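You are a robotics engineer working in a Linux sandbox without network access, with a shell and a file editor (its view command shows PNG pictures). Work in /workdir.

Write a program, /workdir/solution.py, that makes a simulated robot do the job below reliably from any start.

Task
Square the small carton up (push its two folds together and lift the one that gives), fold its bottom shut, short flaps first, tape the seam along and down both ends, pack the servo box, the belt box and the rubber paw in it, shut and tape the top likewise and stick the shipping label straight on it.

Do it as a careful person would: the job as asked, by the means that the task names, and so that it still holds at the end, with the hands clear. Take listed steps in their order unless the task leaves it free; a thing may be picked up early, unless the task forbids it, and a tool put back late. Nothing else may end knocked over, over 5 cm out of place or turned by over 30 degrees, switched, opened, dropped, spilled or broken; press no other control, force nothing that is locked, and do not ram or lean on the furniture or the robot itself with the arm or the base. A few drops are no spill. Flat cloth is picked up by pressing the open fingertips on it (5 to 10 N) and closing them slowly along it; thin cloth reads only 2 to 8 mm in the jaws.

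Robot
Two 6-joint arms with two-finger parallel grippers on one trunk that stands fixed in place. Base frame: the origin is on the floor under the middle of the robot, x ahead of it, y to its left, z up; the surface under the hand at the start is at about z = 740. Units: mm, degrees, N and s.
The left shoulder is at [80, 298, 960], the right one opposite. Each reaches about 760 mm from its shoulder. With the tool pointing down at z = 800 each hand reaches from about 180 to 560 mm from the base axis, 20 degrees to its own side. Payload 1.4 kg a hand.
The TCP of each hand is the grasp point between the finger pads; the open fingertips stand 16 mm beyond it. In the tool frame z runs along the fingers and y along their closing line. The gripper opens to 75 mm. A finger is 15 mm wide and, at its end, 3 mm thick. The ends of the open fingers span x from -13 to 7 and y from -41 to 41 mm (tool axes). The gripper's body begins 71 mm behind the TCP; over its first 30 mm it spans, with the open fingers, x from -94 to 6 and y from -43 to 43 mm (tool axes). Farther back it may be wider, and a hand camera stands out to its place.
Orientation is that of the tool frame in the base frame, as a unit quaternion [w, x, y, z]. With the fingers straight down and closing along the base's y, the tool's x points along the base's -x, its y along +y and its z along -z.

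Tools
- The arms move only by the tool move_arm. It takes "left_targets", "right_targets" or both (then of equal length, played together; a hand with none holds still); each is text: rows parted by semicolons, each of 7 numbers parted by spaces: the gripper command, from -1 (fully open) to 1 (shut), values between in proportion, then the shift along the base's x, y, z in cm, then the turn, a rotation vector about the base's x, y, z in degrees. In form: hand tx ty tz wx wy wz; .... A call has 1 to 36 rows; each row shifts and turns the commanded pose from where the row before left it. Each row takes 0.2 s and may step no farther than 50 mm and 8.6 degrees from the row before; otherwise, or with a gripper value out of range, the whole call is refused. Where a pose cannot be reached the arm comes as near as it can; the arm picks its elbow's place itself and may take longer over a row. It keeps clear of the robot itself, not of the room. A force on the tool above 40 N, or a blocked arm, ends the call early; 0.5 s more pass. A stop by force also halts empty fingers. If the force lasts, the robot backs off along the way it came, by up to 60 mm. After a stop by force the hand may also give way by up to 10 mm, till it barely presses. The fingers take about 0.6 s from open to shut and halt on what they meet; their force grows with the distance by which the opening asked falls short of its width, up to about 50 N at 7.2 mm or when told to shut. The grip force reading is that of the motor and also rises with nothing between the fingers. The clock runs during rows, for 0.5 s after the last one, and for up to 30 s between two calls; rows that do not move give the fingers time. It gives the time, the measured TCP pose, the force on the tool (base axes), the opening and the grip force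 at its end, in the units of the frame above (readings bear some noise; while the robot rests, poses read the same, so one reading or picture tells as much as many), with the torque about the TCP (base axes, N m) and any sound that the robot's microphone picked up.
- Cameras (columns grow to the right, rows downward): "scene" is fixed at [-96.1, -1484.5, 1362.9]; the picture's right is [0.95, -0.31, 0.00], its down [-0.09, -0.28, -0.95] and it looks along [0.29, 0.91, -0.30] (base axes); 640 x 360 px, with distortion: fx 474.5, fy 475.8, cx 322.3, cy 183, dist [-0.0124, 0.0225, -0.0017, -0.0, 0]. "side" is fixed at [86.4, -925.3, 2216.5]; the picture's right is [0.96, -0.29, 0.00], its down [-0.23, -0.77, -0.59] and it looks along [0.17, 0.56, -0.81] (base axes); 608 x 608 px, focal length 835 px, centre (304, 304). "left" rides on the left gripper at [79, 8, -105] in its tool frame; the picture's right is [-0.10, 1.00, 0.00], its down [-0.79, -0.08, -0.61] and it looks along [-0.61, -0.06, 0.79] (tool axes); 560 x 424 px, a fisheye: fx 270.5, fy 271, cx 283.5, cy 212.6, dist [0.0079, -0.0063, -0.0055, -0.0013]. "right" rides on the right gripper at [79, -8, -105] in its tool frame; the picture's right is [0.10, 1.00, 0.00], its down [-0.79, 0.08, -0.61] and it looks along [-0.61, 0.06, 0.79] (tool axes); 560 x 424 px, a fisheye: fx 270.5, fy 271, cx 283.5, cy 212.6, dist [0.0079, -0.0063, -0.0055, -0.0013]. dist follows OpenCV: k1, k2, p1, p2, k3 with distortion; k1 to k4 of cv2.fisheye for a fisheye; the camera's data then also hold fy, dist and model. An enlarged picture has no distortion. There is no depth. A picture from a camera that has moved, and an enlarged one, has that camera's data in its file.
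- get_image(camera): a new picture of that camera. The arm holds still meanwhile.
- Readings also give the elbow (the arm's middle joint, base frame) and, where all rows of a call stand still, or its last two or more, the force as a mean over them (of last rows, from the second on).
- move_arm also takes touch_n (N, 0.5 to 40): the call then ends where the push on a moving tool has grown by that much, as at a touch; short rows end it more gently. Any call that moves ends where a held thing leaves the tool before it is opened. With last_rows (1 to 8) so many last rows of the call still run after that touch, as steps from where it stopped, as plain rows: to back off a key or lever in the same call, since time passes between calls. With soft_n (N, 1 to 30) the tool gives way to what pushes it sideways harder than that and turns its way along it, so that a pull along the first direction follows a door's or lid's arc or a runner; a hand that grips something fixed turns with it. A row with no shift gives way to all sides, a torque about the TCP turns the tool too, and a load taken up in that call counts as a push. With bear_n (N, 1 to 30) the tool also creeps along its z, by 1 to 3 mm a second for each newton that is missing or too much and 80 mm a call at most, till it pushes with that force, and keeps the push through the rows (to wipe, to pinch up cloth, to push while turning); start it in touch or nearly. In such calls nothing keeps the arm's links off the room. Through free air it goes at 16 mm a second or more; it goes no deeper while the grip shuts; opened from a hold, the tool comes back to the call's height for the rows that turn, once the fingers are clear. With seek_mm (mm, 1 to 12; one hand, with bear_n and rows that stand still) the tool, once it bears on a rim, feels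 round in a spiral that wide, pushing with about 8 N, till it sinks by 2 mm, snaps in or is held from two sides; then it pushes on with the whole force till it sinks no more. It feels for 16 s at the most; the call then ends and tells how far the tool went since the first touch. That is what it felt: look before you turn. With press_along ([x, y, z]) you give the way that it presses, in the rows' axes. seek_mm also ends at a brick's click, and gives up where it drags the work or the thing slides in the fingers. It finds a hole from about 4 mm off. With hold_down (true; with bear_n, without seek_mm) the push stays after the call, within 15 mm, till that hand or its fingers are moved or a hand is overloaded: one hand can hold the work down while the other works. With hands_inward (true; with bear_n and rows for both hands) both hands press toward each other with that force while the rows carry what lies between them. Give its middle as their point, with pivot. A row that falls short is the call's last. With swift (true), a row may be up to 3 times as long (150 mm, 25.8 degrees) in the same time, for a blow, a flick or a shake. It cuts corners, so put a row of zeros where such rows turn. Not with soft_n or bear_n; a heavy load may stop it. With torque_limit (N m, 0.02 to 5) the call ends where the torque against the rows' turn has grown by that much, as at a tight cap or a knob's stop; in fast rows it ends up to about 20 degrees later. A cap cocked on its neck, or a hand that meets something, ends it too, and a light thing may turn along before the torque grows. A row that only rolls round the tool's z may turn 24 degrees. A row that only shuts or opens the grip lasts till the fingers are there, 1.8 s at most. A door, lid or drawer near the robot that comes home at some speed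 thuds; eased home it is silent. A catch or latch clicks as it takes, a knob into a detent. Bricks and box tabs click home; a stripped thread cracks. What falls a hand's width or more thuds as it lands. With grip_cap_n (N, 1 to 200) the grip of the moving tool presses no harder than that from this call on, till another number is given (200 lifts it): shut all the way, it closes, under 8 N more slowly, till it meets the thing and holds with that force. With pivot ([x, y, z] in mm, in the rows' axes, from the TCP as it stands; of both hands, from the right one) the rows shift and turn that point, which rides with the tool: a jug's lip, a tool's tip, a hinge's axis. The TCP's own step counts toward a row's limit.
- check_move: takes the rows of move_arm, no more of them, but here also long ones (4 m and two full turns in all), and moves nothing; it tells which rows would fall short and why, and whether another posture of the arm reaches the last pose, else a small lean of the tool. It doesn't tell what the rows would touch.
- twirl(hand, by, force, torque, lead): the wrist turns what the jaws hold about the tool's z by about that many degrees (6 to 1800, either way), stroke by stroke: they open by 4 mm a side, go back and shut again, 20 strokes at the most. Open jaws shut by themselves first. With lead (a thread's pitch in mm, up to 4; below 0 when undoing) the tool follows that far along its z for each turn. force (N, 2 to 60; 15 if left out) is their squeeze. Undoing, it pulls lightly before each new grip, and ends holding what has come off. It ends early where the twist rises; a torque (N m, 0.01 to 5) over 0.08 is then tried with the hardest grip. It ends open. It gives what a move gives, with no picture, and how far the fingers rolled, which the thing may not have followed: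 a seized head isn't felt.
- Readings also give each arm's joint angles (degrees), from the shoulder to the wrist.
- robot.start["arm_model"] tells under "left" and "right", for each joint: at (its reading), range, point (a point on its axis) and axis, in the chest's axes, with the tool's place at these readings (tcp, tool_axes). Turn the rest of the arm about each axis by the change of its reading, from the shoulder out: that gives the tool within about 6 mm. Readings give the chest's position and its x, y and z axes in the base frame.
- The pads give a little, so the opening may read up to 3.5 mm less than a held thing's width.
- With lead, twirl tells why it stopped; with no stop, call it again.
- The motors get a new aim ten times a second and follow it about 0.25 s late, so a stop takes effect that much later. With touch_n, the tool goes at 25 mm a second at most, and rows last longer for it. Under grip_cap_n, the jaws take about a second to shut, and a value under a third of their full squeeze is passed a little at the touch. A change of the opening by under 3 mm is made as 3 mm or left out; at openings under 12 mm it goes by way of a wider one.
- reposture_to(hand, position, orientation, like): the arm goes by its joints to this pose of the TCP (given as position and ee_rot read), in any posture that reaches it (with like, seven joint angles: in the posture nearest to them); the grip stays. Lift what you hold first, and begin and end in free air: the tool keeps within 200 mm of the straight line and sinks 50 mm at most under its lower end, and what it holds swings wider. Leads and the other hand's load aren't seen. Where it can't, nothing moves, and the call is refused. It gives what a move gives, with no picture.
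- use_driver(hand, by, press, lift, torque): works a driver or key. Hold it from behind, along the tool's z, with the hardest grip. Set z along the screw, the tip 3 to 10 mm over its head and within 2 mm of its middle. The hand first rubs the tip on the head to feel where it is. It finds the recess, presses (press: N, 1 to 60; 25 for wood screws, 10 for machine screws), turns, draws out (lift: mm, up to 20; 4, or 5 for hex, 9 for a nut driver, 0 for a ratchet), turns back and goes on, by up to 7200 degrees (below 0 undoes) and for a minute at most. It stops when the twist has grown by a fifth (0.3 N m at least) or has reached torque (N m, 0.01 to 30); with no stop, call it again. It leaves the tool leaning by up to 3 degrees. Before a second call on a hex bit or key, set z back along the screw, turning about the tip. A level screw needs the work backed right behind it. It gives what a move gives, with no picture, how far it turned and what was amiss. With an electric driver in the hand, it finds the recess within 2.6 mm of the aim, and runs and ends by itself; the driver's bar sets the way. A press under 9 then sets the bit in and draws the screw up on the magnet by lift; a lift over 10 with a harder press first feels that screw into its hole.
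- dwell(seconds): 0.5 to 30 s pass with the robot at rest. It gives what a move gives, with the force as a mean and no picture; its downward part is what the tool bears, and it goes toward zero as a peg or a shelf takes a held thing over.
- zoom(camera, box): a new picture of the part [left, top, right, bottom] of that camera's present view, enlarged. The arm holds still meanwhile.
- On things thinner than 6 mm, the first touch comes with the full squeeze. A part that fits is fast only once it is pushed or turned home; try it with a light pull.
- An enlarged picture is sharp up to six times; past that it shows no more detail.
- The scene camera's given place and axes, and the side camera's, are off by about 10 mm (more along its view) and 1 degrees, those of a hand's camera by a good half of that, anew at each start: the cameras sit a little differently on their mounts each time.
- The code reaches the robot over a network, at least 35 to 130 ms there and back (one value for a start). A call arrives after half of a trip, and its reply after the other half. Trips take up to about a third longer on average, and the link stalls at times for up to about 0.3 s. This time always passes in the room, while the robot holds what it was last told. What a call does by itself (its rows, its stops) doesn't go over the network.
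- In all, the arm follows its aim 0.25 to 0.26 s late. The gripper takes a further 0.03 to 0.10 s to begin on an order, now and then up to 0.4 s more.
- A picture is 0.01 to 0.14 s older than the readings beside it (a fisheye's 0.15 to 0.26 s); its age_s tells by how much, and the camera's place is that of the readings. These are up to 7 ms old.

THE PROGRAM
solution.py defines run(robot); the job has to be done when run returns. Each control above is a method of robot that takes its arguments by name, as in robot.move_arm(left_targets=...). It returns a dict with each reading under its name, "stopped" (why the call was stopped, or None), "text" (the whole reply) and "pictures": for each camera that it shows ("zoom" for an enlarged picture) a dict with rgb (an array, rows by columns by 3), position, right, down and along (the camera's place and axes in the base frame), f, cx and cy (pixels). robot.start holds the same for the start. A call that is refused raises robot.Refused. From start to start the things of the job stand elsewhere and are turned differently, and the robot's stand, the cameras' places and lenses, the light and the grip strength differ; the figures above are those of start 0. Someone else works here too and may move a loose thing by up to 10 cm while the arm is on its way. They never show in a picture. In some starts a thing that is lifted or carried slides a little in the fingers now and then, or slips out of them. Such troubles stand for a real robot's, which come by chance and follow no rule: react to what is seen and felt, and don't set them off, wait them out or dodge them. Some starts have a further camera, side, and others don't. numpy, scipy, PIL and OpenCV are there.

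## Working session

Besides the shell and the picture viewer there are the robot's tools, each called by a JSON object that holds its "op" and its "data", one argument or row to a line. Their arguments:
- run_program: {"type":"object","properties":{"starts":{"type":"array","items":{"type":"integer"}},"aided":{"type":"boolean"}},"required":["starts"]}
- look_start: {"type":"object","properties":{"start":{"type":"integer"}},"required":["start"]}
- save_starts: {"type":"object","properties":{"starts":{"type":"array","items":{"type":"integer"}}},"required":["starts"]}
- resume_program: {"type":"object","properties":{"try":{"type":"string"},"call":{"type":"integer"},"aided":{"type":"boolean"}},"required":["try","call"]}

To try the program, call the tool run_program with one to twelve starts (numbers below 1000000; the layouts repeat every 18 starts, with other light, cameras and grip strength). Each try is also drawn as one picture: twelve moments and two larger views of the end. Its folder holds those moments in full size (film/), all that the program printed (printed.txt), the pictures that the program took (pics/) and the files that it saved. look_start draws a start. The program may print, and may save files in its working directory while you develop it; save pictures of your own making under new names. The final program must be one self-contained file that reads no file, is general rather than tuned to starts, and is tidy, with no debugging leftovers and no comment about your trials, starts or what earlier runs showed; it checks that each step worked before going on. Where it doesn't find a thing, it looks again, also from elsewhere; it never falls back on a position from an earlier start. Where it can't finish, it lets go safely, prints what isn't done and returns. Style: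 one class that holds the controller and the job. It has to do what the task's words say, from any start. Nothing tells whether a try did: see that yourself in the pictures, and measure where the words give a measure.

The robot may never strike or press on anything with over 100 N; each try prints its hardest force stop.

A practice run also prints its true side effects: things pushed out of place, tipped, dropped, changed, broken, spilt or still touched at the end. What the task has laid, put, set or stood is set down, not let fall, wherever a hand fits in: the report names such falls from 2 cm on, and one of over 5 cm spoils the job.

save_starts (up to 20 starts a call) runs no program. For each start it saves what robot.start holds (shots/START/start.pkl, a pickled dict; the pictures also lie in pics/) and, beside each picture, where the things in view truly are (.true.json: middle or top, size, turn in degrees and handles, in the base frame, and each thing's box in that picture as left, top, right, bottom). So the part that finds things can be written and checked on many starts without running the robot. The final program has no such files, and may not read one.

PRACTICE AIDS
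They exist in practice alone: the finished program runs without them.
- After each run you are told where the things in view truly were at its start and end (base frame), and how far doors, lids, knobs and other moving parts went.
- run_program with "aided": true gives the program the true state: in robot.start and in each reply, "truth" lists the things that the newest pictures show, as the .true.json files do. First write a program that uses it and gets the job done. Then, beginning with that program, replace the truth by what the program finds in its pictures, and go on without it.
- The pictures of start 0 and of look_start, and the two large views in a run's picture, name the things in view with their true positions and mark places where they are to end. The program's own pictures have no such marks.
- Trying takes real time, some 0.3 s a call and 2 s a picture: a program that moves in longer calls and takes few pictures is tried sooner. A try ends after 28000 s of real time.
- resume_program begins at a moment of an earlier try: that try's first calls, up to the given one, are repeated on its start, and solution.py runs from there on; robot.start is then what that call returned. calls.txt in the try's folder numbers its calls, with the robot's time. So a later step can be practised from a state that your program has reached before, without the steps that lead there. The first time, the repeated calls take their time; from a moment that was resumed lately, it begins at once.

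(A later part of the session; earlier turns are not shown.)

```bash
cd /workdir && sed -n 290,545p src/f_job.py
```

```text
            height = middle_height(carton) * cosd(roll) + (WIDTH / 2 + CARD) * sind(roll)
            body = Pose(vec(x, y, TABLE + height + lift), spin(Z, yaw) @ spin(X, roll))
            return Aim(at(body, *point), body.R @ shear @ axes(mix(-Z, -Y, lean), -Y), back * Z)
        start = (*carton[:3], 90 * carton.lying)
        self.opening['right'] = 40
        self.travel(right=aim(*start, 70 * carton.lying, 55))
        self.settle(turn_gain=0.7, right=aim(*start, 0, 45))
        self.settle(3, 12, right=aim(*start, 0))
        pinched = 1.2 < self.grip('right', SHUT) < 6
        if pinched:
            self.drive(gain=0, right=[aim(*row) for row in course])
            start = course[-1][:4]
            self.drive(5, gain=0, right=aim(*start, 1))
            self.carton = Carton(*start[:3], *carton[3:5], False, carton.shut)
        self.grip('right', 30)
        self.drive(15, gain=0, right=aim(*start, 1, 55, min(lean, 5) if pinched else lean))

    def stand_up(self):
        """Roll the lying carton up, so that the end to be worked on is on top."""
        def roll():
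            start, goal = vec(*self.carton[:3]), np.r_[self.bench - (8, 12), PACK_YAW if self.carton.shut else -150]
            self.carry(32, [(*start + share * (goal - start), angle, lift)
                            for share, angle, lift in ((0.06, 75, 10), (0.45, 45, 22), (0.75, 20, 22), (1, 0, 16))])
        self.insist(lambda: not self.carton.lying, lambda: self.swing_tube() if self.carton.yaw < -60 else roll(), tries=5)

    def turn_to(self, yaw):
        """Bring the standing carton to the bench with this heading."""
        def turn():
            start = vec(*self.carton[:3])
            self.carry(-15, [(*start + share * (goal - start), 0, 10) for share in (0, 0.25, 0.5, 0.75, 1)])
        goal = np.r_[self.bench, yaw]
        self.insist(lambda: norm(goal[:2] - self.carton[:2]) < 22 and abs(yaw - yaw_of(square_frame(self.carton))) < 7, turn)

    def tip_over(self):
        """Tip the carton on to a long wall, sliding it back on its edge to make room."""
        frame, height = square_frame(self.carton), top_of(self.carton)
        slides = grid(np.arange(-20, 51, 10), np.arange(-200, -129, 10), 0)
        far_end = grid(np.linspace(-115, 115, 7), (130 + height, 155 + height), 0)
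        room = on_map(self.free_room, at(frame, *np.moveaxis(slides[:, None] + far_end, -1, 0))).min(-1)
        off_table = np.maximum(15 - on_map(self.edge_room, at(frame, *(slides + (-60, 77, 0)).T)), 0)
        too_near = np.maximum(240 - at(frame, *(slides + (-113, 8, 0)).T)[:, 0], 0)
        slide = slides[np.argmin(np.maximum(20 - room, 0) + off_table + 3 * too_near + norm(slides + 150 * Y) / 8)]
        self.clasp([np.r_[at(frame, *vec(0, 77, up) + share * slide + spin(X, -angle) @ vec(0, -134, height - 17)), yaw_of(frame)]
                    for angle, share, up in ((0, 0, 0), (10, 0, 0), (15, 0.5, 0), (21, 1, 0), (30, 1, -3), (42, 1, -3),
                                             (55, 1, -3), (70, 1, -3), (82, 1, 0), (90, 1, 0))], 42)
        x, y, _ = at(frame, *slide + (77 + middle_height(self.carton)) * Y)
        self.carton = Carton(x, y, yaw_of(frame), 90, np.zeros(4), True, True)

    # ----------------------------------------------------------------------------------------------------- folding

    def flap_aims(self, flaps, angles, radii=56, pushes=0, sinks=2, ups=0):
        """Aims for the shut fingertips of both hands on opposite flaps; they push inward, or outward if pushes < 0."""
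        aims, frame = {}, square_frame(self.carton)
        for hand, (flap, angle, radius, push, sink, up) in zip(HANDS, np.broadcast(flaps, angles, radii, pushes, sinks, ups)):
            hinge = crease(self.carton, flap)
            inward = hinge.R[:, 0]
            if flaps == SHORT:
                side, lean = frame.R[:, 1], np.interp(angle, (0, 100), (15, 6))
                out, aside = np.interp(angle, (0, 80, 120, 150, 175), (11, 16, 11, 2, -7)), 1.3 * lean - 42
            else:
                side, lean, aside = frame.R[:, 0], 35 if hand == 'left' else -10, 0
                out = np.interp(angle, (-10, 0, 80), (0, 0, 12) if hand == 'left' else (8, 20, 30))
            normal = mix(inward, -Z, angle)
            point = hinge.p + radius * mix(Z, inward, angle) - sink * normal + aside * side + (1 + up) * Z
            R = jaw_axes(np.tan(np.radians(out)) * inward + np.tan(np.radians(lean)) * side - Z, inward, -side)
            aims[hand] = Aim(point, R, force=push * normal)
        return aims

    def bend(self, flaps, angles, radii, pushes, sinks=2):
        """Push two flaps to angles, and harder while a hand falls short."""
        aims = self.flap_aims(flaps, angles, radii, pushes, sinks)
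        for _ in range(3):
            if max(miss @ unit(aims[hand].force) for hand, miss in self.drive(**aims).items()) < 5:
                return

    def leave_flaps(self, flaps, angles, radii, rest):
        """Let flaps spring back through the angles, take the hands away, and expect the flaps to rest at `rest`."""
        for angle in angles:
            self.lag = {hand: lag / 2 for hand, lag in self.lag.items()}
            self.drive(gain=0, **self.flap_aims(flaps, angle, radii, sinks=12))
        self.drive(15, gain=0, **self.flap_aims(flaps, angles[-1], radii, sinks=25, ups=100 - np.array(radii)))
        folds = self.carton.flaps.copy()
        folds[list(flaps)] = rest
        self.carton = self.carton._replace(flaps=folds)

    def spread(self):
        """Bend the long flaps outward, so that the short ones pass between them."""
        self.opening = {hand: SHUT for hand in HANDS}
        self.travel(**self.flap_aims(LONG, 26, 46, sinks=-5, ups=55))
        for angle, push in ((26, 0), (5, 0), (-10, -5), (-20, -6.5), (-28, -6.5)):
            self.bend(LONG, angle, 46, push, -5)
        self.drive(gain=0, **self.flap_aims(LONG, 8, 46, sinks=-5))
        self.drive(15, gain=0, **self.flap_aims(LONG, 8, 46, sinks=-5, ups=60))
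        self.carton = self.carton._replace(flaps=np.r_[self.carton.flaps[:2], -5, -5])

    def fold(self, flaps, which):
        """Fold one of two opposite flaps down.

        The carton is too light to stay put meanwhile, so the other hand backs it up: low on the other flap
        while that is still stiff, else on the wall below it.
        """
        def pair(folding, backing):
            return np.roll([folding, backing], which)
        now, other = self.carton.flaps[np.roll(flaps, which)]
        brace, low = (12, 32) if other < 15 else (0, -12)
        radii, start, push = pair(62, low), pair(now - 22, 0), CREASE_MOMENTS[flaps[which]] / 62
        self.opening = {hand: SHUT for hand in HANDS}
        self.travel(**self.flap_aims(flaps, start, radii, sinks=pair(2, 26), ups=pair(50, 100 - low)))
        self.drive(gain=0.7, **self.flap_aims(flaps, start, radii, sinks=pair(2, 20)))
        self.bend(flaps, pair(now, 0), radii, 1)
        for angle in np.linspace(now, 87, 2 + int(80 - now) // 14)[1:]:
            self.bend(flaps, pair(angle, brace * min(1, 1.6 * cosd(angle))), radii, pair(push, push * cosd(angle)))
        self.wait(3)
        self.leave_flaps(flaps, [pair(angle, 0) for angle in (65, 42)], radii, pair(48, other))

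    def overfold(self):
        """Fold both short flaps far into the carton, so that they spring back no farther than to level."""
        start = self.carton.flaps[:2].min()
        self.opening = {hand: SHUT for hand in HANDS}
        self.travel(**self.flap_aims(SHORT, start - 18, 48, ups=50))
        self.drive(gain=0.7, **self.flap_aims(SHORT, start - 18, 48))
        for angle in [*np.linspace(start + 8, 150, 7), 162, 172]:
            self.bend(SHORT, angle, 48, np.interp(angle - start, (0, 40), (1, 6)) * np.interp(angle, (90, 120), (0.9, 0.7)))
        self.wait(3)
        self.leave_flaps(SHORT, (150, 130, 110, 85, 60), 48, 98)

    def fold_pair(self, flaps):
        for which, flap in enumerate(flaps):
            self.insist(lambda: self.carton.flaps[flap] > 36, lambda: self.fold(flaps, which))

    def fold_short_flaps(self):
        self.spread()
        self.fold_pair(SHORT)
        self.insist(lambda: self.carton.flaps[:2].min() > 88, self.overfold)

    # ------------------------------------------------------------------------------------------------------ taping

    def press_shut(self):
        """Press both long flaps down with the left hand's two fingertips, and keep them so."""
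        frame, top = square_frame(self.carton), top_of(self.carton)
        R = jaw_axes(way(frame, 0.7, 0, -1), frame.R[:, 1], -frame.R[:, 0])
        self.opening['left'] = OPEN
        self.travel(left=Aim(at(frame, -40, 0, top + 80), R))
        self.settle(left=Aim(at(frame, -40, 0, top + 62), R))
        for height, force, opening in ((47, 0, OPEN), (30, 6, OPEN), (15, 10, 60), (5, 13, 38), (1, 15, 30)):
            self.opening['left'] = opening
            self.drive(gain=0.4, left=Aim(at(frame, -40, 0, top + height), R, force=-force * Z))
        self.carton = self.carton._replace(flaps=np.full(4, 90.0))

    def hold_flap(self):
        """Move the left hand off the seam, to hold the carton by one of its flaps."""
        frame, top = square_frame(self.carton), top_of(self.carton)
        R = jaw_axes(way(frame, 0.45, -0.8, -1), frame.R[:, 1], -frame.R[:, 0])
        self.withdraw('left', back=0, up=24)
        self.opening['left'] = SHUT
        self.drive(15, gain=0, left=Aim(at(frame, -60, 55, top + 25), R))
        for height, force in ((10, 0), (1, 8), (1, 14)):
            self.drive(gain=0.4, left=Aim(at(frame, -60, 55, top + height), R, force=-force * Z))

    def run_tape(self, held):
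        """Roll the tape up the near end wall, along the seam and down the far wall, and cut it. Tells whether all was heard."""
        frame, top = square_frame(self.carton), top_of(self.carton)

        def aim(x, z, lean, press=0, facing=0, drag=0):
            normal = frame.R @ mix(X, Z, facing)
            pose = Pose(at(frame, x, 0, top + z), frame.R @ spin(-Y, lean) @ stack(-Z, X, -Y))
            return self.gun_aim(held, pose, ROLLER, drag * frame.R @ mix(Z, -X, facing) - press * normal, 1, normal * bool(press))

        def roll(*where, step=5, gain=0.5, **how):
            self.drive(step, 4, gain, gain, right=aim(*where, **how))

        def stick(*where, **how):
            for press in (3, 5, 6, 7):
                roll(*where, press, **how)
                if 'rip' in self.heard:
                    return press + 1
            raise RuntimeError('the tape does not take hold')
        self.travel(right=aim(165, 10, -5))
        held = self.gun_in_hand(held)
        for x, gain in ((145, 0.7), (135, 0.5), (130, 0.3)):
            roll(x, -30, -5, step=10, gain=gain)
        free = self.lag['right'][:3].copy()
        press = stick(120, -30, -5)
        for z in (-21, -14):
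            roll(118, z, -5, press, drag=1.5)
        roll(118, -7, -5, 2, gain=0)
        self.lag['right'][:3] = free
        roll(114, 12, -5, gain=0, drag=1)
        roll(96, 12, -5, gain=0.3, facing=90, drag=1)
        roll(94, 7, -5, 9, 90, 1)
        roll(75, 7, -5, 9, 90, 2)
        self.hold_flap()
        for x, lean in ((50, 8), (22, 20), (-8, 32), (-40, 42), (-70, 50), (-90, 52), (-100, 52)):
            roll(x, 7, lean, 9, 90, 2, step=8)
        self.lag['right'][:3] = free
        roll(-104, 11, 52, gain=0)
        roll(-130, 11, 52, gain=0.3, facing=90, drag=1)
        for x, z in ((-132, -15), (-128, -17)):
            roll(x, z, 52, gain=0.3, facing=180, drag=1)
        press = stick(-122, -18, 52, facing=180, drag=1)
        for z in (-33, -53):
            roll(-122, z, 52, press, 180, 2)
        for lean in range(47, 20, -5):
            roll(-122, -53, lean, 3, 180)
            if 'snap' in self.heard:
                break
        cut = 'snap' in self.heard
        roll(-142, -50, lean, step=10, gain=0)
        self.withdraw('left', up=60)
        self.travel(left=HOME)
        roll(-150, 45, lean, step=12, gain=0)
        return cut

    def tape(self):
        def once():
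            nonlocal taped
            self.press_shut()
            self.see_carton()
            self.take_gun(TAPE_GRIP)
            self.drive(15, gain=0, right=[self.gun_at(TAPE_GRIP, self.gun, height) for height in (5, 120)])
            taped = self.run_tape(TAPE_GRIP)
            self.bring_gun_back(TAPE_GRIP)
        taped = False
        self.insist(lambda: taped, once)

    # ----------------------------------------------------------------------------------------------------- the job

    def steps(self):
        def shut(end):
            return [(f'turn the carton to shut its {end}', lambda: self.turn_to(WORK_YAW)),
                    (f'fold the short flaps of the {end}', self.fold_short_flaps),
                    (f'fold the long flaps of the {end}', lambda: self.fold_pair(LONG)),
                    (f'tape the {end}', self.tape)]
        return [('survey the table', self.survey), ('lay the tape gun ready', self.park_gun),
                ('lay the flat carton out', self.lay_out), ('square the carton up', self.square_up),
                ('stand it on its top', self.stand_up), *shut('bottom'),
                ('tip the carton over', lambda: self.insist(lambda: self.carton.lying, self.tip_over)),
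                ('stand it on its bottom', self.stand_up), ('turn it for packing', lambda: self.turn_to(PACK_YAW)),
                *shut('top'), ('put the tape gun back', self.return_gun)]

    def work(self):
        steps = self.steps()
        for number, (name, step) in enumerate(steps):
            try:
                step()
            except (RuntimeError, self.robot.Refused) as trouble:
                print(f'Could not {name}: {trouble}. Not done: {"; ".join(name for name, _ in steps[number:])}.')
                self.let_go()
                return
        print('The carton is packed, taped and labelled.')


def run(robot):
    Packer(robot).work()
```

```bash
cd /workdir && cat mk.py dev.py devx.py dry.py dryx.py off.py
```

```text
"""mk.py [final] [to=N] [from=RUN:STEP] [x=extra.py] [key=value] : builds solution.py"""
import sys,glob,base64,zlib,pickle,os
src=''.join(open(f).read() for f in sorted(glob.glob('/workdir/src/*.py')))
if 'final' not in sys.argv:
    O=dict(a.split('=',1) for a in sys.argv[1:] if '=' in a); O={k:int(v) if v.isdigit() else v for k,v in O.items()}
    if 'from' in O:
        r,k=O['from'].split(':'); run=glob.glob(f'/workdir/runs/{r}*')[0]; b=open(f'{run}/state_{k}.pk','rb').read(); O['state']=base64.b64encode(zlib.compress(b)).decode()
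        print('resume',os.path.basename(run),'call',pickle.loads(b)['_n'],'t',pickle.loads(b)['reading']['time'])
    src+=f'\n\nOPT = {O!r}\n'+open('/workdir/dev.py').read()+open('/workdir/devx.py').read()+(open('/workdir/'+O['x']).read() if 'x' in O else '')
    src+='''
def run(robot):
    d = Dev(robot)
    try: d.work()
    finally: d.index = getattr(d, 'end', 0); d.save('end'); note('end call', d.robot.n, 't', d.reading['time'], 'cpu', round(time.process_time()))
'''
open('/workdir/solution.py','w').write(src); compile(src,'solution.py','exec')


# ======================= development wrapper (never part of the final program) =======================
import base64, pickle, time, traceback, zlib
np.set_printoptions(precision=1, suppress=True, linewidth=200)
def enc(o):
    if isinstance(o, tuple) and hasattr(o, '_fields'): return {'__nt': type(o).__name__, 'v': [enc(x) for x in o]}
    if isinstance(o, SimpleNamespace): return {'__ns': enc(vars(o))}
    if isinstance(o, dict): return {k: enc(v) for k, v in o.items()}
    if isinstance(o, (list, tuple)): return type(o)(enc(x) for x in o)
    return o
def dec(o):
    if isinstance(o, dict):
        if '__nt' in o: return globals()[o['__nt']](*[dec(x) for x in o['v']])
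        if '__ns' in o: return SimpleNamespace(**dec(o['__ns']))
        return {k: dec(v) for k, v in o.items()}
    if isinstance(o, (list, tuple)): return type(o)(dec(x) for x in o)
    return o
def dump(name, o):
    with open(name, 'ab') as f: pickle.dump(enc(o), f)
class Proxy:
    def __init__(s, robot): s.r = robot; s.start = robot.start; s.Refused = robot.Refused; s.n = 0; s.truth = {}; s.fresh = []; s.up(robot.start); s.tag = ''
    def up(s, r):
        if r.get('truth') is not None:
            s.fresh = r['truth']
            for t in r['truth']: s.truth[t['name'].replace('small carton ', '')] = t
    def __getattr__(s, name):
        def call(**k):
            r = getattr(s.r, name)(**k); s.n += 1; s.up(r); s.last = r
            dump('calls.pk', dict(n=s.n, name=name, tag=s.tag, args=k, reply={a: b for a, b in r.items() if a not in ('pictures', 'truth')}))
            return r
        return call
def note(*a):
    with open('notes.txt', 'a') as f: print(*a, file=f)
class Base(Packer):
    def __init__(s, robot):
        robot = Proxy(robot)
        if 'right_position' not in robot.start: robot.start = robot.r.dwell(seconds=0.5); extra = 1
        else: extra = 0
        super().__init__(robot); s.index = 0
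        if OPT.get('state'):
            st = dec(pickle.loads(zlib.decompress(base64.b64decode(OPT['state'])))); robot.n = st.pop('_n') + extra; robot.truth = st.pop('_truth'); s.__dict__.update(st)
    def save(s, name):
        st = {k: v for k, v in vars(s).items() if k not in ('robot', 'views', 'points')}; st['reading'] = {k: v for k, v in s.reading.items() if k not in ('pictures', 'truth')}
        st['_n'] = s.robot.n; st['_truth'] = s.robot.truth; dump(f'state_{name}.pk', st)
    def picture(s, hand, **k):
        v = super().picture(hand, **k)
        dump('views.pk', dict(n=s.robot.n, tag=s.robot.tag, view={k: x for k, x in vars(v).items() if k not in ('rgb', 'tint')} | {'clear': cv2.imencode('.png', v.clear)[1]}, truth=s.robot.fresh, carton=s.carton)); v.n = s.robot.n
        return v
    def shot(s, name, target=None, w=100, cam='scene'):
        """a debugging picture from a fixed camera"""
        if OPT.get('dry'): return
        if 'fixed' not in vars(s): s.fixed = {}
        if cam not in s.fixed: s.fixed[cam] = {k: v for k, v in s.robot.get_image(camera=cam)['pictures'][cam].items() if k != 'rgb'}
        c = s.fixed[cam]; d = (vec(420, -70, 850) if target is None else target) - c['position']; W, H = (640, 360) if cam == 'scene' else (608, 608)
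        u = vec(d @ c['right'], d @ c['down']) / (d @ c['along']) * c['f'] + (c['cx'], c['cy']); w = min(W / 2, w * c['f'] / (d @ c['along']) * 3.3); b = np.r_[u - (w, w * H / W), u + (w, w * H / W)]
        b[[0, 2]] += max(0, -b[0]) - max(0, b[2] - W); b[[1, 3]] += max(0, -b[1]) - max(0, b[3] - H)
        cv2.imwrite(f'{s.robot.n:03d}_{name}.jpg', s.robot.zoom(camera=cam, box=[int(x) for x in np.clip(b, 0, [W, H, W, H])])['pictures']['zoom']['rgb'][:, :, ::-1]); note(s.robot.n, name, s.true_line())
    def true_line(s):
        T = s.robot.truth; g = lambda k: round(T[k]['now']) if k in T else '?'; c = T.get('small carton', {})
        return f"wall {g('left wall')} " + ' '.join(e[0] + ' ' + ' '.join(str(g(f'{w} {e} flap')) for w in ('left', 'right', 'front', 'back')) for e in ('bottom', 'top')) + f" {c.get('centre')} {c.get('yaw')} {c.get('tilt')}"
    def steps(s):
        def wrapped(i, name, step):
            def go():
                s.robot.tag = name; s.index = i; s.save(str(i)); note(f'== {i} {name} call {s.robot.n} t {s.reading["time"]} cpu {time.process_time():.0f}')
                try: return step()
                except BaseException: note(traceback.format_exc()); raise
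            return go
        L = [(n, wrapped(i, n, f)) for i, (n, f) in enumerate(super().steps())]
        s.end = min(len(L), OPT.get('to', 99) + 1)
        return L[s.index:s.end]
def true_numbers(T, c):
    """the carton's numbers from truth, for the posture that c claims"""
    t = T['small carton']; g = lambda k: T[k]['now'] if k in T else np.nan
    a = next((v for v in (g('left wall'), g('right wall'), 180 - g('back wall')) if not np.isnan(v)), 90); F = on_table(*t['centre'][:2], t['yaw'])
    if not c.shut: p = at(F, 76 * cosd(a), 0 if c.lying else 76.75 * sind(a), 0); fl = [g(f'{w} bottom flap') for w in ('left', 'right', 'front', 'back')]
    else: a = 180 - a; p = at(F, -76 * cosd(a), 0 if c.lying else -76.75 * sind(a), 0); fl = [g(f'{w} top flap') for w in ('left', 'right', 'back', 'front')]
    return np.r_[p[:2], t['yaw'], a, fl]
def fmt(a): return ' '.join(f'{x:.0f}' for x in a)
class Dev(Base):
    def calibrate(s, views):
        points = super().calibrate(views); dump('survey.pk', dict(errors=s.errors, points=points, poses=[(v.n, v.p, v.R) for v in views])); return points
    def take_stock(s, *a):
        super().take_stock(*a); note('bench', s.bench, 'gun', s.gun, 'carton', fmt(s.carton[:3]))
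    def fit_carton(s, views, *a, **k):
        before = s.carton; t = time.process_time(); score = super().fit_carton(views, *a, **k); n = carton_numbers(s.carton)
        dump('fits.pk', dict(views=[v.n for v in views], before=before, after=s.carton, score=score, truth=dict(s.robot.truth), tag=s.robot.tag, wood=s.wood))
        tr = f' true {fmt(true_numbers(s.robot.truth, s.carton))} z {s.robot.truth["small carton"]["centre"][2]:.0f}' if 'small carton' in s.robot.truth else ''
        note(s.robot.n, f'  carton {score:.2f} guess {fmt(carton_numbers(before))} fit {fmt(n)}{tr} {time.process_time() - t:.1f}s'); return score
    def fit_gun(s, views, *a):
        ok = super().fit_gun(views, *a); t = s.robot.truth.get('red tape gun'); note(s.robot.n, '  gun', ok, fmt(s.gun), t and (t['centre'], t['yaw'], t['tilt'])); return ok
    def gun_in_hand(s, held):
        h = super().gun_in_hand(held); note(s.robot.n, '  in hand', h.p - held.p, rotvec(h.R @ held.R.T), h is held); return h
    def drive(s, *a, **k):
        try: m = super().drive(*a, **k)
        except BaseException as e:
            with open('moves.txt', 'a') as f: print(s.robot.n, 'FAILED', e, file=f)
            raise
        with open('moves.txt', 'a') as f:
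            fr = sys._getframe(1); fr = fr.f_back if fr.f_code.co_name in ('settle', 'roll', 'swing') else fr
            print(s.robot.n, fr.f_code.co_name, *[f"| {h[0]} at {fmt(at(s.pose(h), *(k[h][-1] if isinstance(k[h], list) else k[h]).tip))} miss {fmt(m[h])} lag {fmt(s.lag[h])} F {fmt(s.reading[h + '_wrist_force'])} w {s.width(h):.1f}" for h in m], s.heard, file=f)
        return m
    def steps(s):
        def shown(i, name, step):
            def go():
                try: step()
                finally:
                    if OPT.get('shots', 1): s.shot(f's{s.index}')
            return go
        return [(n, shown(i, n, f)) for i, (n, f) in enumerate(super().steps())]
import sys
"""dry.py [bench x y] : the whole job on a mock robot with perfect tracking; prints the least gaps per step"""
exec(open('/workdir/off.py').read())
class Mock:
    class Refused(Exception): pass
    def __init__(s): s.start=pickle.load(open('/workdir/shots/0/start.pkl','rb')); s.n=0; s.rows=0
    def move_arm(s,**k):
        s.n+=1; s.rows+=2.5+len(next(v for a,v in k.items() if a.endswith('targets')).split(';')); return {'stopped':None,'text':'','heard':'rip snap'}
    def dwell(s,seconds): s.rows+=seconds*5; return {}
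class Dry(Packer):
    def __init__(s,base=None):
        s.virtual=None; super().__init__(Mock()); s.virtual=dict(s.order); s.stats={}; s.expect=OPEN; s.trace=[]
    def read_pose(s,h): return super().read_pose(h) if s.virtual is None else s.virtual[h]
    def width(s,h): return s.opening[h]
    def grip(s,h,o,**k):
        s.opening[h]=o; f=sys._getframe(1).f_code.co_name
        return {'take_gun':22,'carry':2.6,'take_item':42,'take_label':0.4}.get(f,o)
    def check(s):
        S={h:s.spheres(h,inverse(h,s.virtual[h])[0]) for h in HANDS}
        L=s.load; s.load={h:() for h in HANDS}; S0={h:s.spheres(h,inverse(h,s.virtual[h])[0]) for h in HANDS}; s.load=L; S,S1=S0,S
        g={'arms':(cdist(S['left'][0],S['right'][0])-S['left'][1][:,None]-S['right'][1]).min()}
        S=S1
        for h in HANDS:
            g[h[0]+'beam']=box_gap(TRUNK_BEAM,*S[h]); g[h[0]+'leaf']=box_gap(s.leaflet,*S[h]); g[h[0]+'lim']=inverse(h,s.order[h])[1]
        for k,v in g.items(): s.stats[k]=min(s.stats.get(k,999),v)
    def play(s,paths,*a,**k):
        super().play(paths,*a,**k)
        if sys._getframe(1).f_code.co_name=='travel': s.virtual.update({h:p[-1] for h,p in paths.items()})
    def drive(s,step=12,swing=5,gain=0.5,turn_gain=0.0,**aims):
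        aims={h:a if isinstance(a,list) else [a] for h,a in aims.items()}
        for row in zip(*aims.values()):
            s.play({h:[s.command(h,a)] for h,a in zip(aims,row)},step,swing); s.robot.n-=1; s.robot.rows-=2.5
            mine={}
            for h,a in zip(aims,row):
                c=s.order[h]; ideal=s.as_read(h,loaded(h,Pose(a.p-a.R@a.tip,a.R),a.p,a.force,a.moment)) if inverse(h,Pose(a.p-a.R@a.tip,a.R))[1]>-3 else s.as_read(h,Pose(a.p-a.R@a.tip,a.R))
                lean=rotvec(c.R@ideal.R.T); R=turned(lean)@a.R; mine[h[0]+'lean']=-norm(lean)
                s.virtual[h]=s.as_read(h,Pose(a.p-R@a.tip,R)); s.busy[h]=a.force.any() or len(s.load[h])>0
            old=s.stats; s.stats=mine; s.check(); s.trace.append((sys._getframe(1).f_code.co_name,{h:(a.p.round(),inverse(h,s.order[h])[0].round()) for h,a in zip(aims,row)},s.stats)); s.stats={k:min(old.get(k,999),mine.get(k,999)) for k in {*old,*mine}}
        s.robot.n+=1; s.robot.rows+=2.5
        return {h:ZERO for h in aims}
    def picture(s,h,**k): s.stats['pics']=s.stats.get('pics',0)+1; return None
    def fit_carton(s,*a,**k): return 1
    def fit_gun(s,*a,**k): return True
    def gun_in_hand(s,h): return h
    def insist(s,done,act,look=None,tries=3):
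        for _ in range(tries):
            if done(): return
            act(); (look or s.see_carton)()
        assert done()
exec(open('/workdir/dryx.py').read())
def setup(bench,near=None,leaf=None,gun=(450,-450,0)):
    P=Dry(); near=near or bench[0]-170; leaf=leaf or near+385; cells=stack(MAP_X[:,None],MAP_Y,TABLE)
    P.edge_room=np.minimum(cells[...,0]-near,cells[...,1]+650).astype(np.float32); P.free_room=np.minimum(leaf-cells[...,0],bench[1]+190-cells[...,1]).astype(np.float32)
    R=axes(mix(-X,Z,36),Y); P.leaflet=Box(vec(leaf,bench[1],TABLE)+R@vec(0,np.sign(R[2,1])*130,-50),R,vec(280,230,50)); P.bench=vec(*bench); P.gun=vec(*gun); P.floor=TABLE+90
    P.carton=FLAT._replace(x=near+200,y=bench[1]-60,yaw=-110); P.opening={h:SHUT for h in HANDS}; P.travel(left=HOME,right=HOME); prepare(P); return P
def flag(st): return ' '.join(f'{k} {v:.0f}' for k,v in st.items() if v<{'arms':42,'beam':12,'leaf':20,'lean':-1.5,'lim':-1}.get(k if k=='arms' else k[1:],-99))
def go(P,verbose=True,show=()):
    bad=[]
    for i,(name,step) in enumerate(P.steps()):
        if i==0: continue
        P.stats={}; P.trace=[]; n,r=P.robot.n,P.robot.rows
        try: step()
        except RuntimeError as e:
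            tb=[f.name for f in traceback.extract_tb(e.__traceback__)][-4:]; bad.append(f'{i} FAIL {e} {tb}'); break
        w=flag(P.stats)
        if w: bad.append(f'{i}:{w}')
        if verbose: print(i,name,P.robot.n-n,'calls',round((P.robot.rows-r)/5),'s',P.stats.get('pics',0),'pics',w)
        if i in show:
            for k,(f,a,st) in enumerate(P.trace):
                if flag(st): print('  ',i,k,f,*[f"{h[0]} {p.astype(int)} q{q.astype(int)}" for h,(p,q) in a.items() if h[0] in [w[0] for w in flag(st).split()] or 'arms' in flag(st)],flag(st))
        if show and i>=max(show): break
    print(P.bench,' | '.join(bad))
if __name__=='__main__':
    if len(sys.argv)>1 and sys.argv[1]=='all':
        for b in eval(sys.argv[2]):
            if len(b)>2: WORK_YAW=b[2]; print(b[2],end=' ')
            go(setup(b[:2]),False)
    else: go(setup(tuple(map(float,sys.argv[1:3])) or (415,-70)),len(sys.argv)<4,list(map(int,sys.argv[3:])))
def prepare(P): pass
"""offline helpers: exec(open('off.py').read())"""
import glob,pickle,json,time,sys,os
SRC=''.join(open(f).read() for f in sorted(glob.glob('/workdir/src/*.py'))); OPT={'dry':1}
exec(compile(SRC,'src','exec')); exec(open('/workdir/dev.py').read()); exec(open('/workdir/devx.py').read())
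from mont import mont
def loadall(f):
    L=[]
    with open(f,'rb') as h:
        while True:
            try: L.append(dec(pickle.load(h)))
            except EOFError: return L
def rundir(r): return sorted(glob.glob(f'/workdir/runs/{r}*'))[-1]
def load_views(r,rgb=True):
    d=rundir(r); out=[]; cal={}
    if os.path.exists(d+'/survey.pk'): cal={n:(p,R) for n,p,R in loadall(d+'/survey.pk')[0]['poses']}
    for o in loadall(d+'/views.pk'):
        v=SimpleNamespace(**o['view']); v.n=o['n']; v.tag=o['tag']; v.guess=o['carton']; v.truth={t['name'].replace('small carton ',''):t for t in o['truth']}; v.run=os.path.basename(d)
        v.file=d+'/pics/'+PICS(d)[len(out)]
        if rgb: v.rgb=cv2.imread(v.file)[:,:,::-1].copy(); v.clear=cv2.imdecode(v.clear,0); v.tint=tint_of(v.rgb)
        if v.n in cal: v.p,v.R=cal[v.n]
        out.append(v)
    return out
_P={}
def PICS(d):
    if d not in _P: _P[d]=sorted((f for f in os.listdir(d+'/pics') if f.endswith(('left.png','right.png')) and not f.startswith('000')),key=lambda f:int(f.split('_')[0]))
    return _P[d]
def truths(views):
    T={}
    for v in views: T.update(v.truth)
    return T
def masked(v):
    im=v.rgb[:,:,::-1].copy(); cv2.drawContours(im,cv2.findContours(v.clear,cv2.RETR_LIST,cv2.CHAIN_APPROX_SIMPLE)[0],-1,(255,0,255),1); return im
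def draw(v,solids,im=None,c=(0,255,0),k=2):
    if im is None: im=cv2.resize(v.rgb[:,:,::-1],None,fx=k,fy=k,interpolation=cv2.INTER_CUBIC)
    parts,places,_=outline(solids); P=spots(solids,parts,places); P=P[unhidden(solids,P,v.p)]
    for u in project(v,P): cv2.circle(im,tuple(np.round((u+0.5)*k-0.5).astype(int).tolist()),1,c,-1)
    return im
def crop(v,im,solids,k=2,m=40):
    u=project(v,solids.centres)*k; c=(u.min(0)+u.max(0))/2; w=np.ptp(u,axis=0).max()/2+m*k
    return cv2.getRectSubPix(im,(int(2*w),int(2*w)),(float(c[0]),float(c[1])))
def blank():
    P=Packer.__new__(Packer); P.random=np.random.default_rng(0); P.wood={}; return P
```

```bash
cd /workdir; sed -n '/def pack/,/^    def [a-oq-z]/p' lib.py; cat old/e_label1.py old/e_label2.py
```

```text
def pack(d,B,name,x,y,a,b,off,w,look):
    t=d.truth[name]; T=Ry(a)@frame(-Z,V(1,0,0)); op=lambda w: 1-w/37.5
    I=max([Frame((t['centre'][0]-2,t['centre'][1],740),t['yaw']+k) for k in (range(0,360,30) if 'paw' in name else (0,180))],key=lambda I:ik('left',I.p(0,0,32),I.R@T)[1])
    R=I.R@T; p=I.p(off,0,32); d.jpath(L=[(*within('left',V(*p[:2],970),R,(0,0,0)),op(w+22)),(p+V(0,0,90),R)]); d.pic('left',name[:4]+'0'); d.go('left',p+V(0,0,45)); d.settle('left',p+V(0,0,45),R,1); d.by('left',V(0,0,-45),v=15); d.settle('left',p,R,1)
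    d.wait(0.5); f0=np.array(d.last['left_mean force']); d.grip('left',1,grip_cap_n=20,tag='grip'); hz=d.pose('left')[0][2]-748; d.by('left',V(0,0,120)); d.wait(0.5); print('  load',np.array(d.last['left_mean force'])-f0,d.last['left_width'],hz)
    R=B.R@Rx(b)@T; W=lambda z,k: within('left',B.p(x+off,y*k,z),B.R@Rx(b*k)@T,(0,0,0))
    d.jpath(L=[within('left',V(*p[:2],970),I.R@T,(0,0,0)),W(225,0.3)]); d.path(L=[W(160,0.4),W(110,0.7)],v=25); d.settle('left',*W(110,0.7),1); e=d.cmd['left'][0]-W(110,0.7)[0]; look(name[:4]+'1')
    for z in (70,hz+9):
        d.path(L=[(W(z,1)[0]+e,W(z,1)[1])],v=12); print('   ',B.inv(d.pose('left')[0]),B.R.T@d.last['left_wrist_force'])
    d.settle('left',*W(hz+8,1),1); look(name[:4]+'2'); d.grip('left',op(w+12),grip_cap_n=200)
    d.path(L=[W(110,1),W(160,0.4),W(222,0.3)],v=25); look(name[:4]+'3'); print(name,B.inv(np.array(d.truth[name]['centre'])-V(2,0,0)),d.truth[name]['yaw'],d.truth[name]['tilt'])
def spread(d,B,zh):
    U={'left':B.d(0,-1,0),'right':B.d(0,1,0)}; side=B.d(1,0,0)
    def wp(h,a,F,up=0):
def run(robot):
    d=Dev(robot); look=Eye(d); B=mid2(d,Frame((407,-68,740),-41))
    d.jpath(R=[(*view('right',V(470,-230,1000),V(700,-200,800)),1)],L=[(*view('left',V(300,60,930),B.p(-113,0,70)),-1)]); d.pic('right','a0'); d.pic('left','a1')
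    t=d.truth['shipping label']; F=Frame((t['centre'][0]-2,t['centre'][1],740),t['yaw']+90)
    def hand(F,x,y,z,th): R=F.R@frame(V(cosd(th),0,-sind(th)),V(0,1,0)); return tipto(F.p(x,y,z),R),R
    d.jpath(L=[(*hand(F,-110,0,170,35),0.2),hand(F,-85,0,75,30)]); d.settle('left',*hand(F,-85,0,75,30),2); d.pic('left','a2')
    d.by('left',F.d(42,0,0),v=10); d.settle('left',*hand(F,-43,0,75,30),1); d.pic('left','a3'); look('a4',F.p(-30,0,75),35,say=False)
    d.grip('left',1,tag='grip'); d.pic('left','a5'); say=lambda: print(d.truth['shipping label'],d.last.get('heard'))
    d.by('left',F.d(-10,0,15),v=5,tag='up'); look('a6',F.p(-30,0,75),35,say=False); say()
    d.by('left',F.d(-40,0,30),v=8,tag='up'); look('a7',F.p(-30,0,95),45,say=False); say()
    d.by('left',F.d(-40,0,50),v=15,tag='up'); look('a8',F.p(-60,0,135),45,say=False); say(); d.pic('left','a9')
    d.jpath(L=[hand(B,-50,0,200,30)],R=[(*view('right',B.p(80,-200,200),B.p(0,0,150)),1)],v=25); look('b0',B.p(0,0,170),60,say=False); say(); d.pic('left','b1'); d.pic('right','b2')
def run(robot):
    d=Dev(robot); look=Eye(d); B=mid2(d,Frame((435,-27,740),-58)); H=102; y=-34
    def hand(x,z,th=30): R=B.R@frame(V(cosd(th),0,-sind(th)),V(0,1,0)); return B.p(x,y,H+z),R,0*Z
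    def lk(n):
        look(n,B.p(0,y,H+10),42,say=False); t=d.truth['shipping label']; print(n,B.inv(np.array(t['centre'])-V(2,0,0)),t['yaw'],t['tilt'],t['foot_top_z'],d.last.get('heard'),d.last['left_wrist_force'])
    RR=best('right',B.p(0,y,H),B.d(-0.45,0.15,-1),B.d(0,1,0),B.d(-1,0,0)); print(RR[:,0]@B.R,B.R[:2,0])
    d.path(R=[(V(450,-330,1000),d.cmd['right'][1])]); d.jpath(R=[(*within('right',B.p(90,y-20,H+70),RR),1)]); f=Follow(d,gain=0.7)
    for x,z in ((-17,95),(-17,80),(-17,70)): f.step({'left':hand(x,z)})
    lk('c0')
    for a in (36,28,18,10,4): f.step({'left':hand(57-99.5*cosd(a),99.5*sind(a),min(30,20+a/2))},v=8,gain=0.4); lk(f'c{40-a}')
    for x,z,N in ((15,25,0),(10,8,0),(10,0,6)): f.step({'right':(B.p(x,y,H+z),RR,-N*Z)},gain=0.4*(N==0))
    lk('d0'); d.grip('left',0.7); lk('d1'); d.by('left',B.d(-20,0,5),v=5); lk('d2'); d.by('left',B.d(-30,0,25),v=10); lk('d3'); d.by('left',B.d(-30,0,90))
    d.jpath(L=[(V(330,250,950),DOWN,-1)])
    for P in ((-52,0),(52,0),(52,26),(-52,26),(-52,-26),(52,-26)):
        f.step({'right':(B.p(P[0],y+P[1],H),RR,-6*Z)},gain=0,v=15); print(B.inv(d.tip('right')),d.last.get('heard'))
    f.step({'right':(B.p(60,y-40,H+60),RR,0*Z)},gain=0); lk('e0'); d.jpath(R=[(*view('right',B.p(30,-100,H+150),B.p(0,y,H)),-1)]); d.pic('right','e1'); d.angles()
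```

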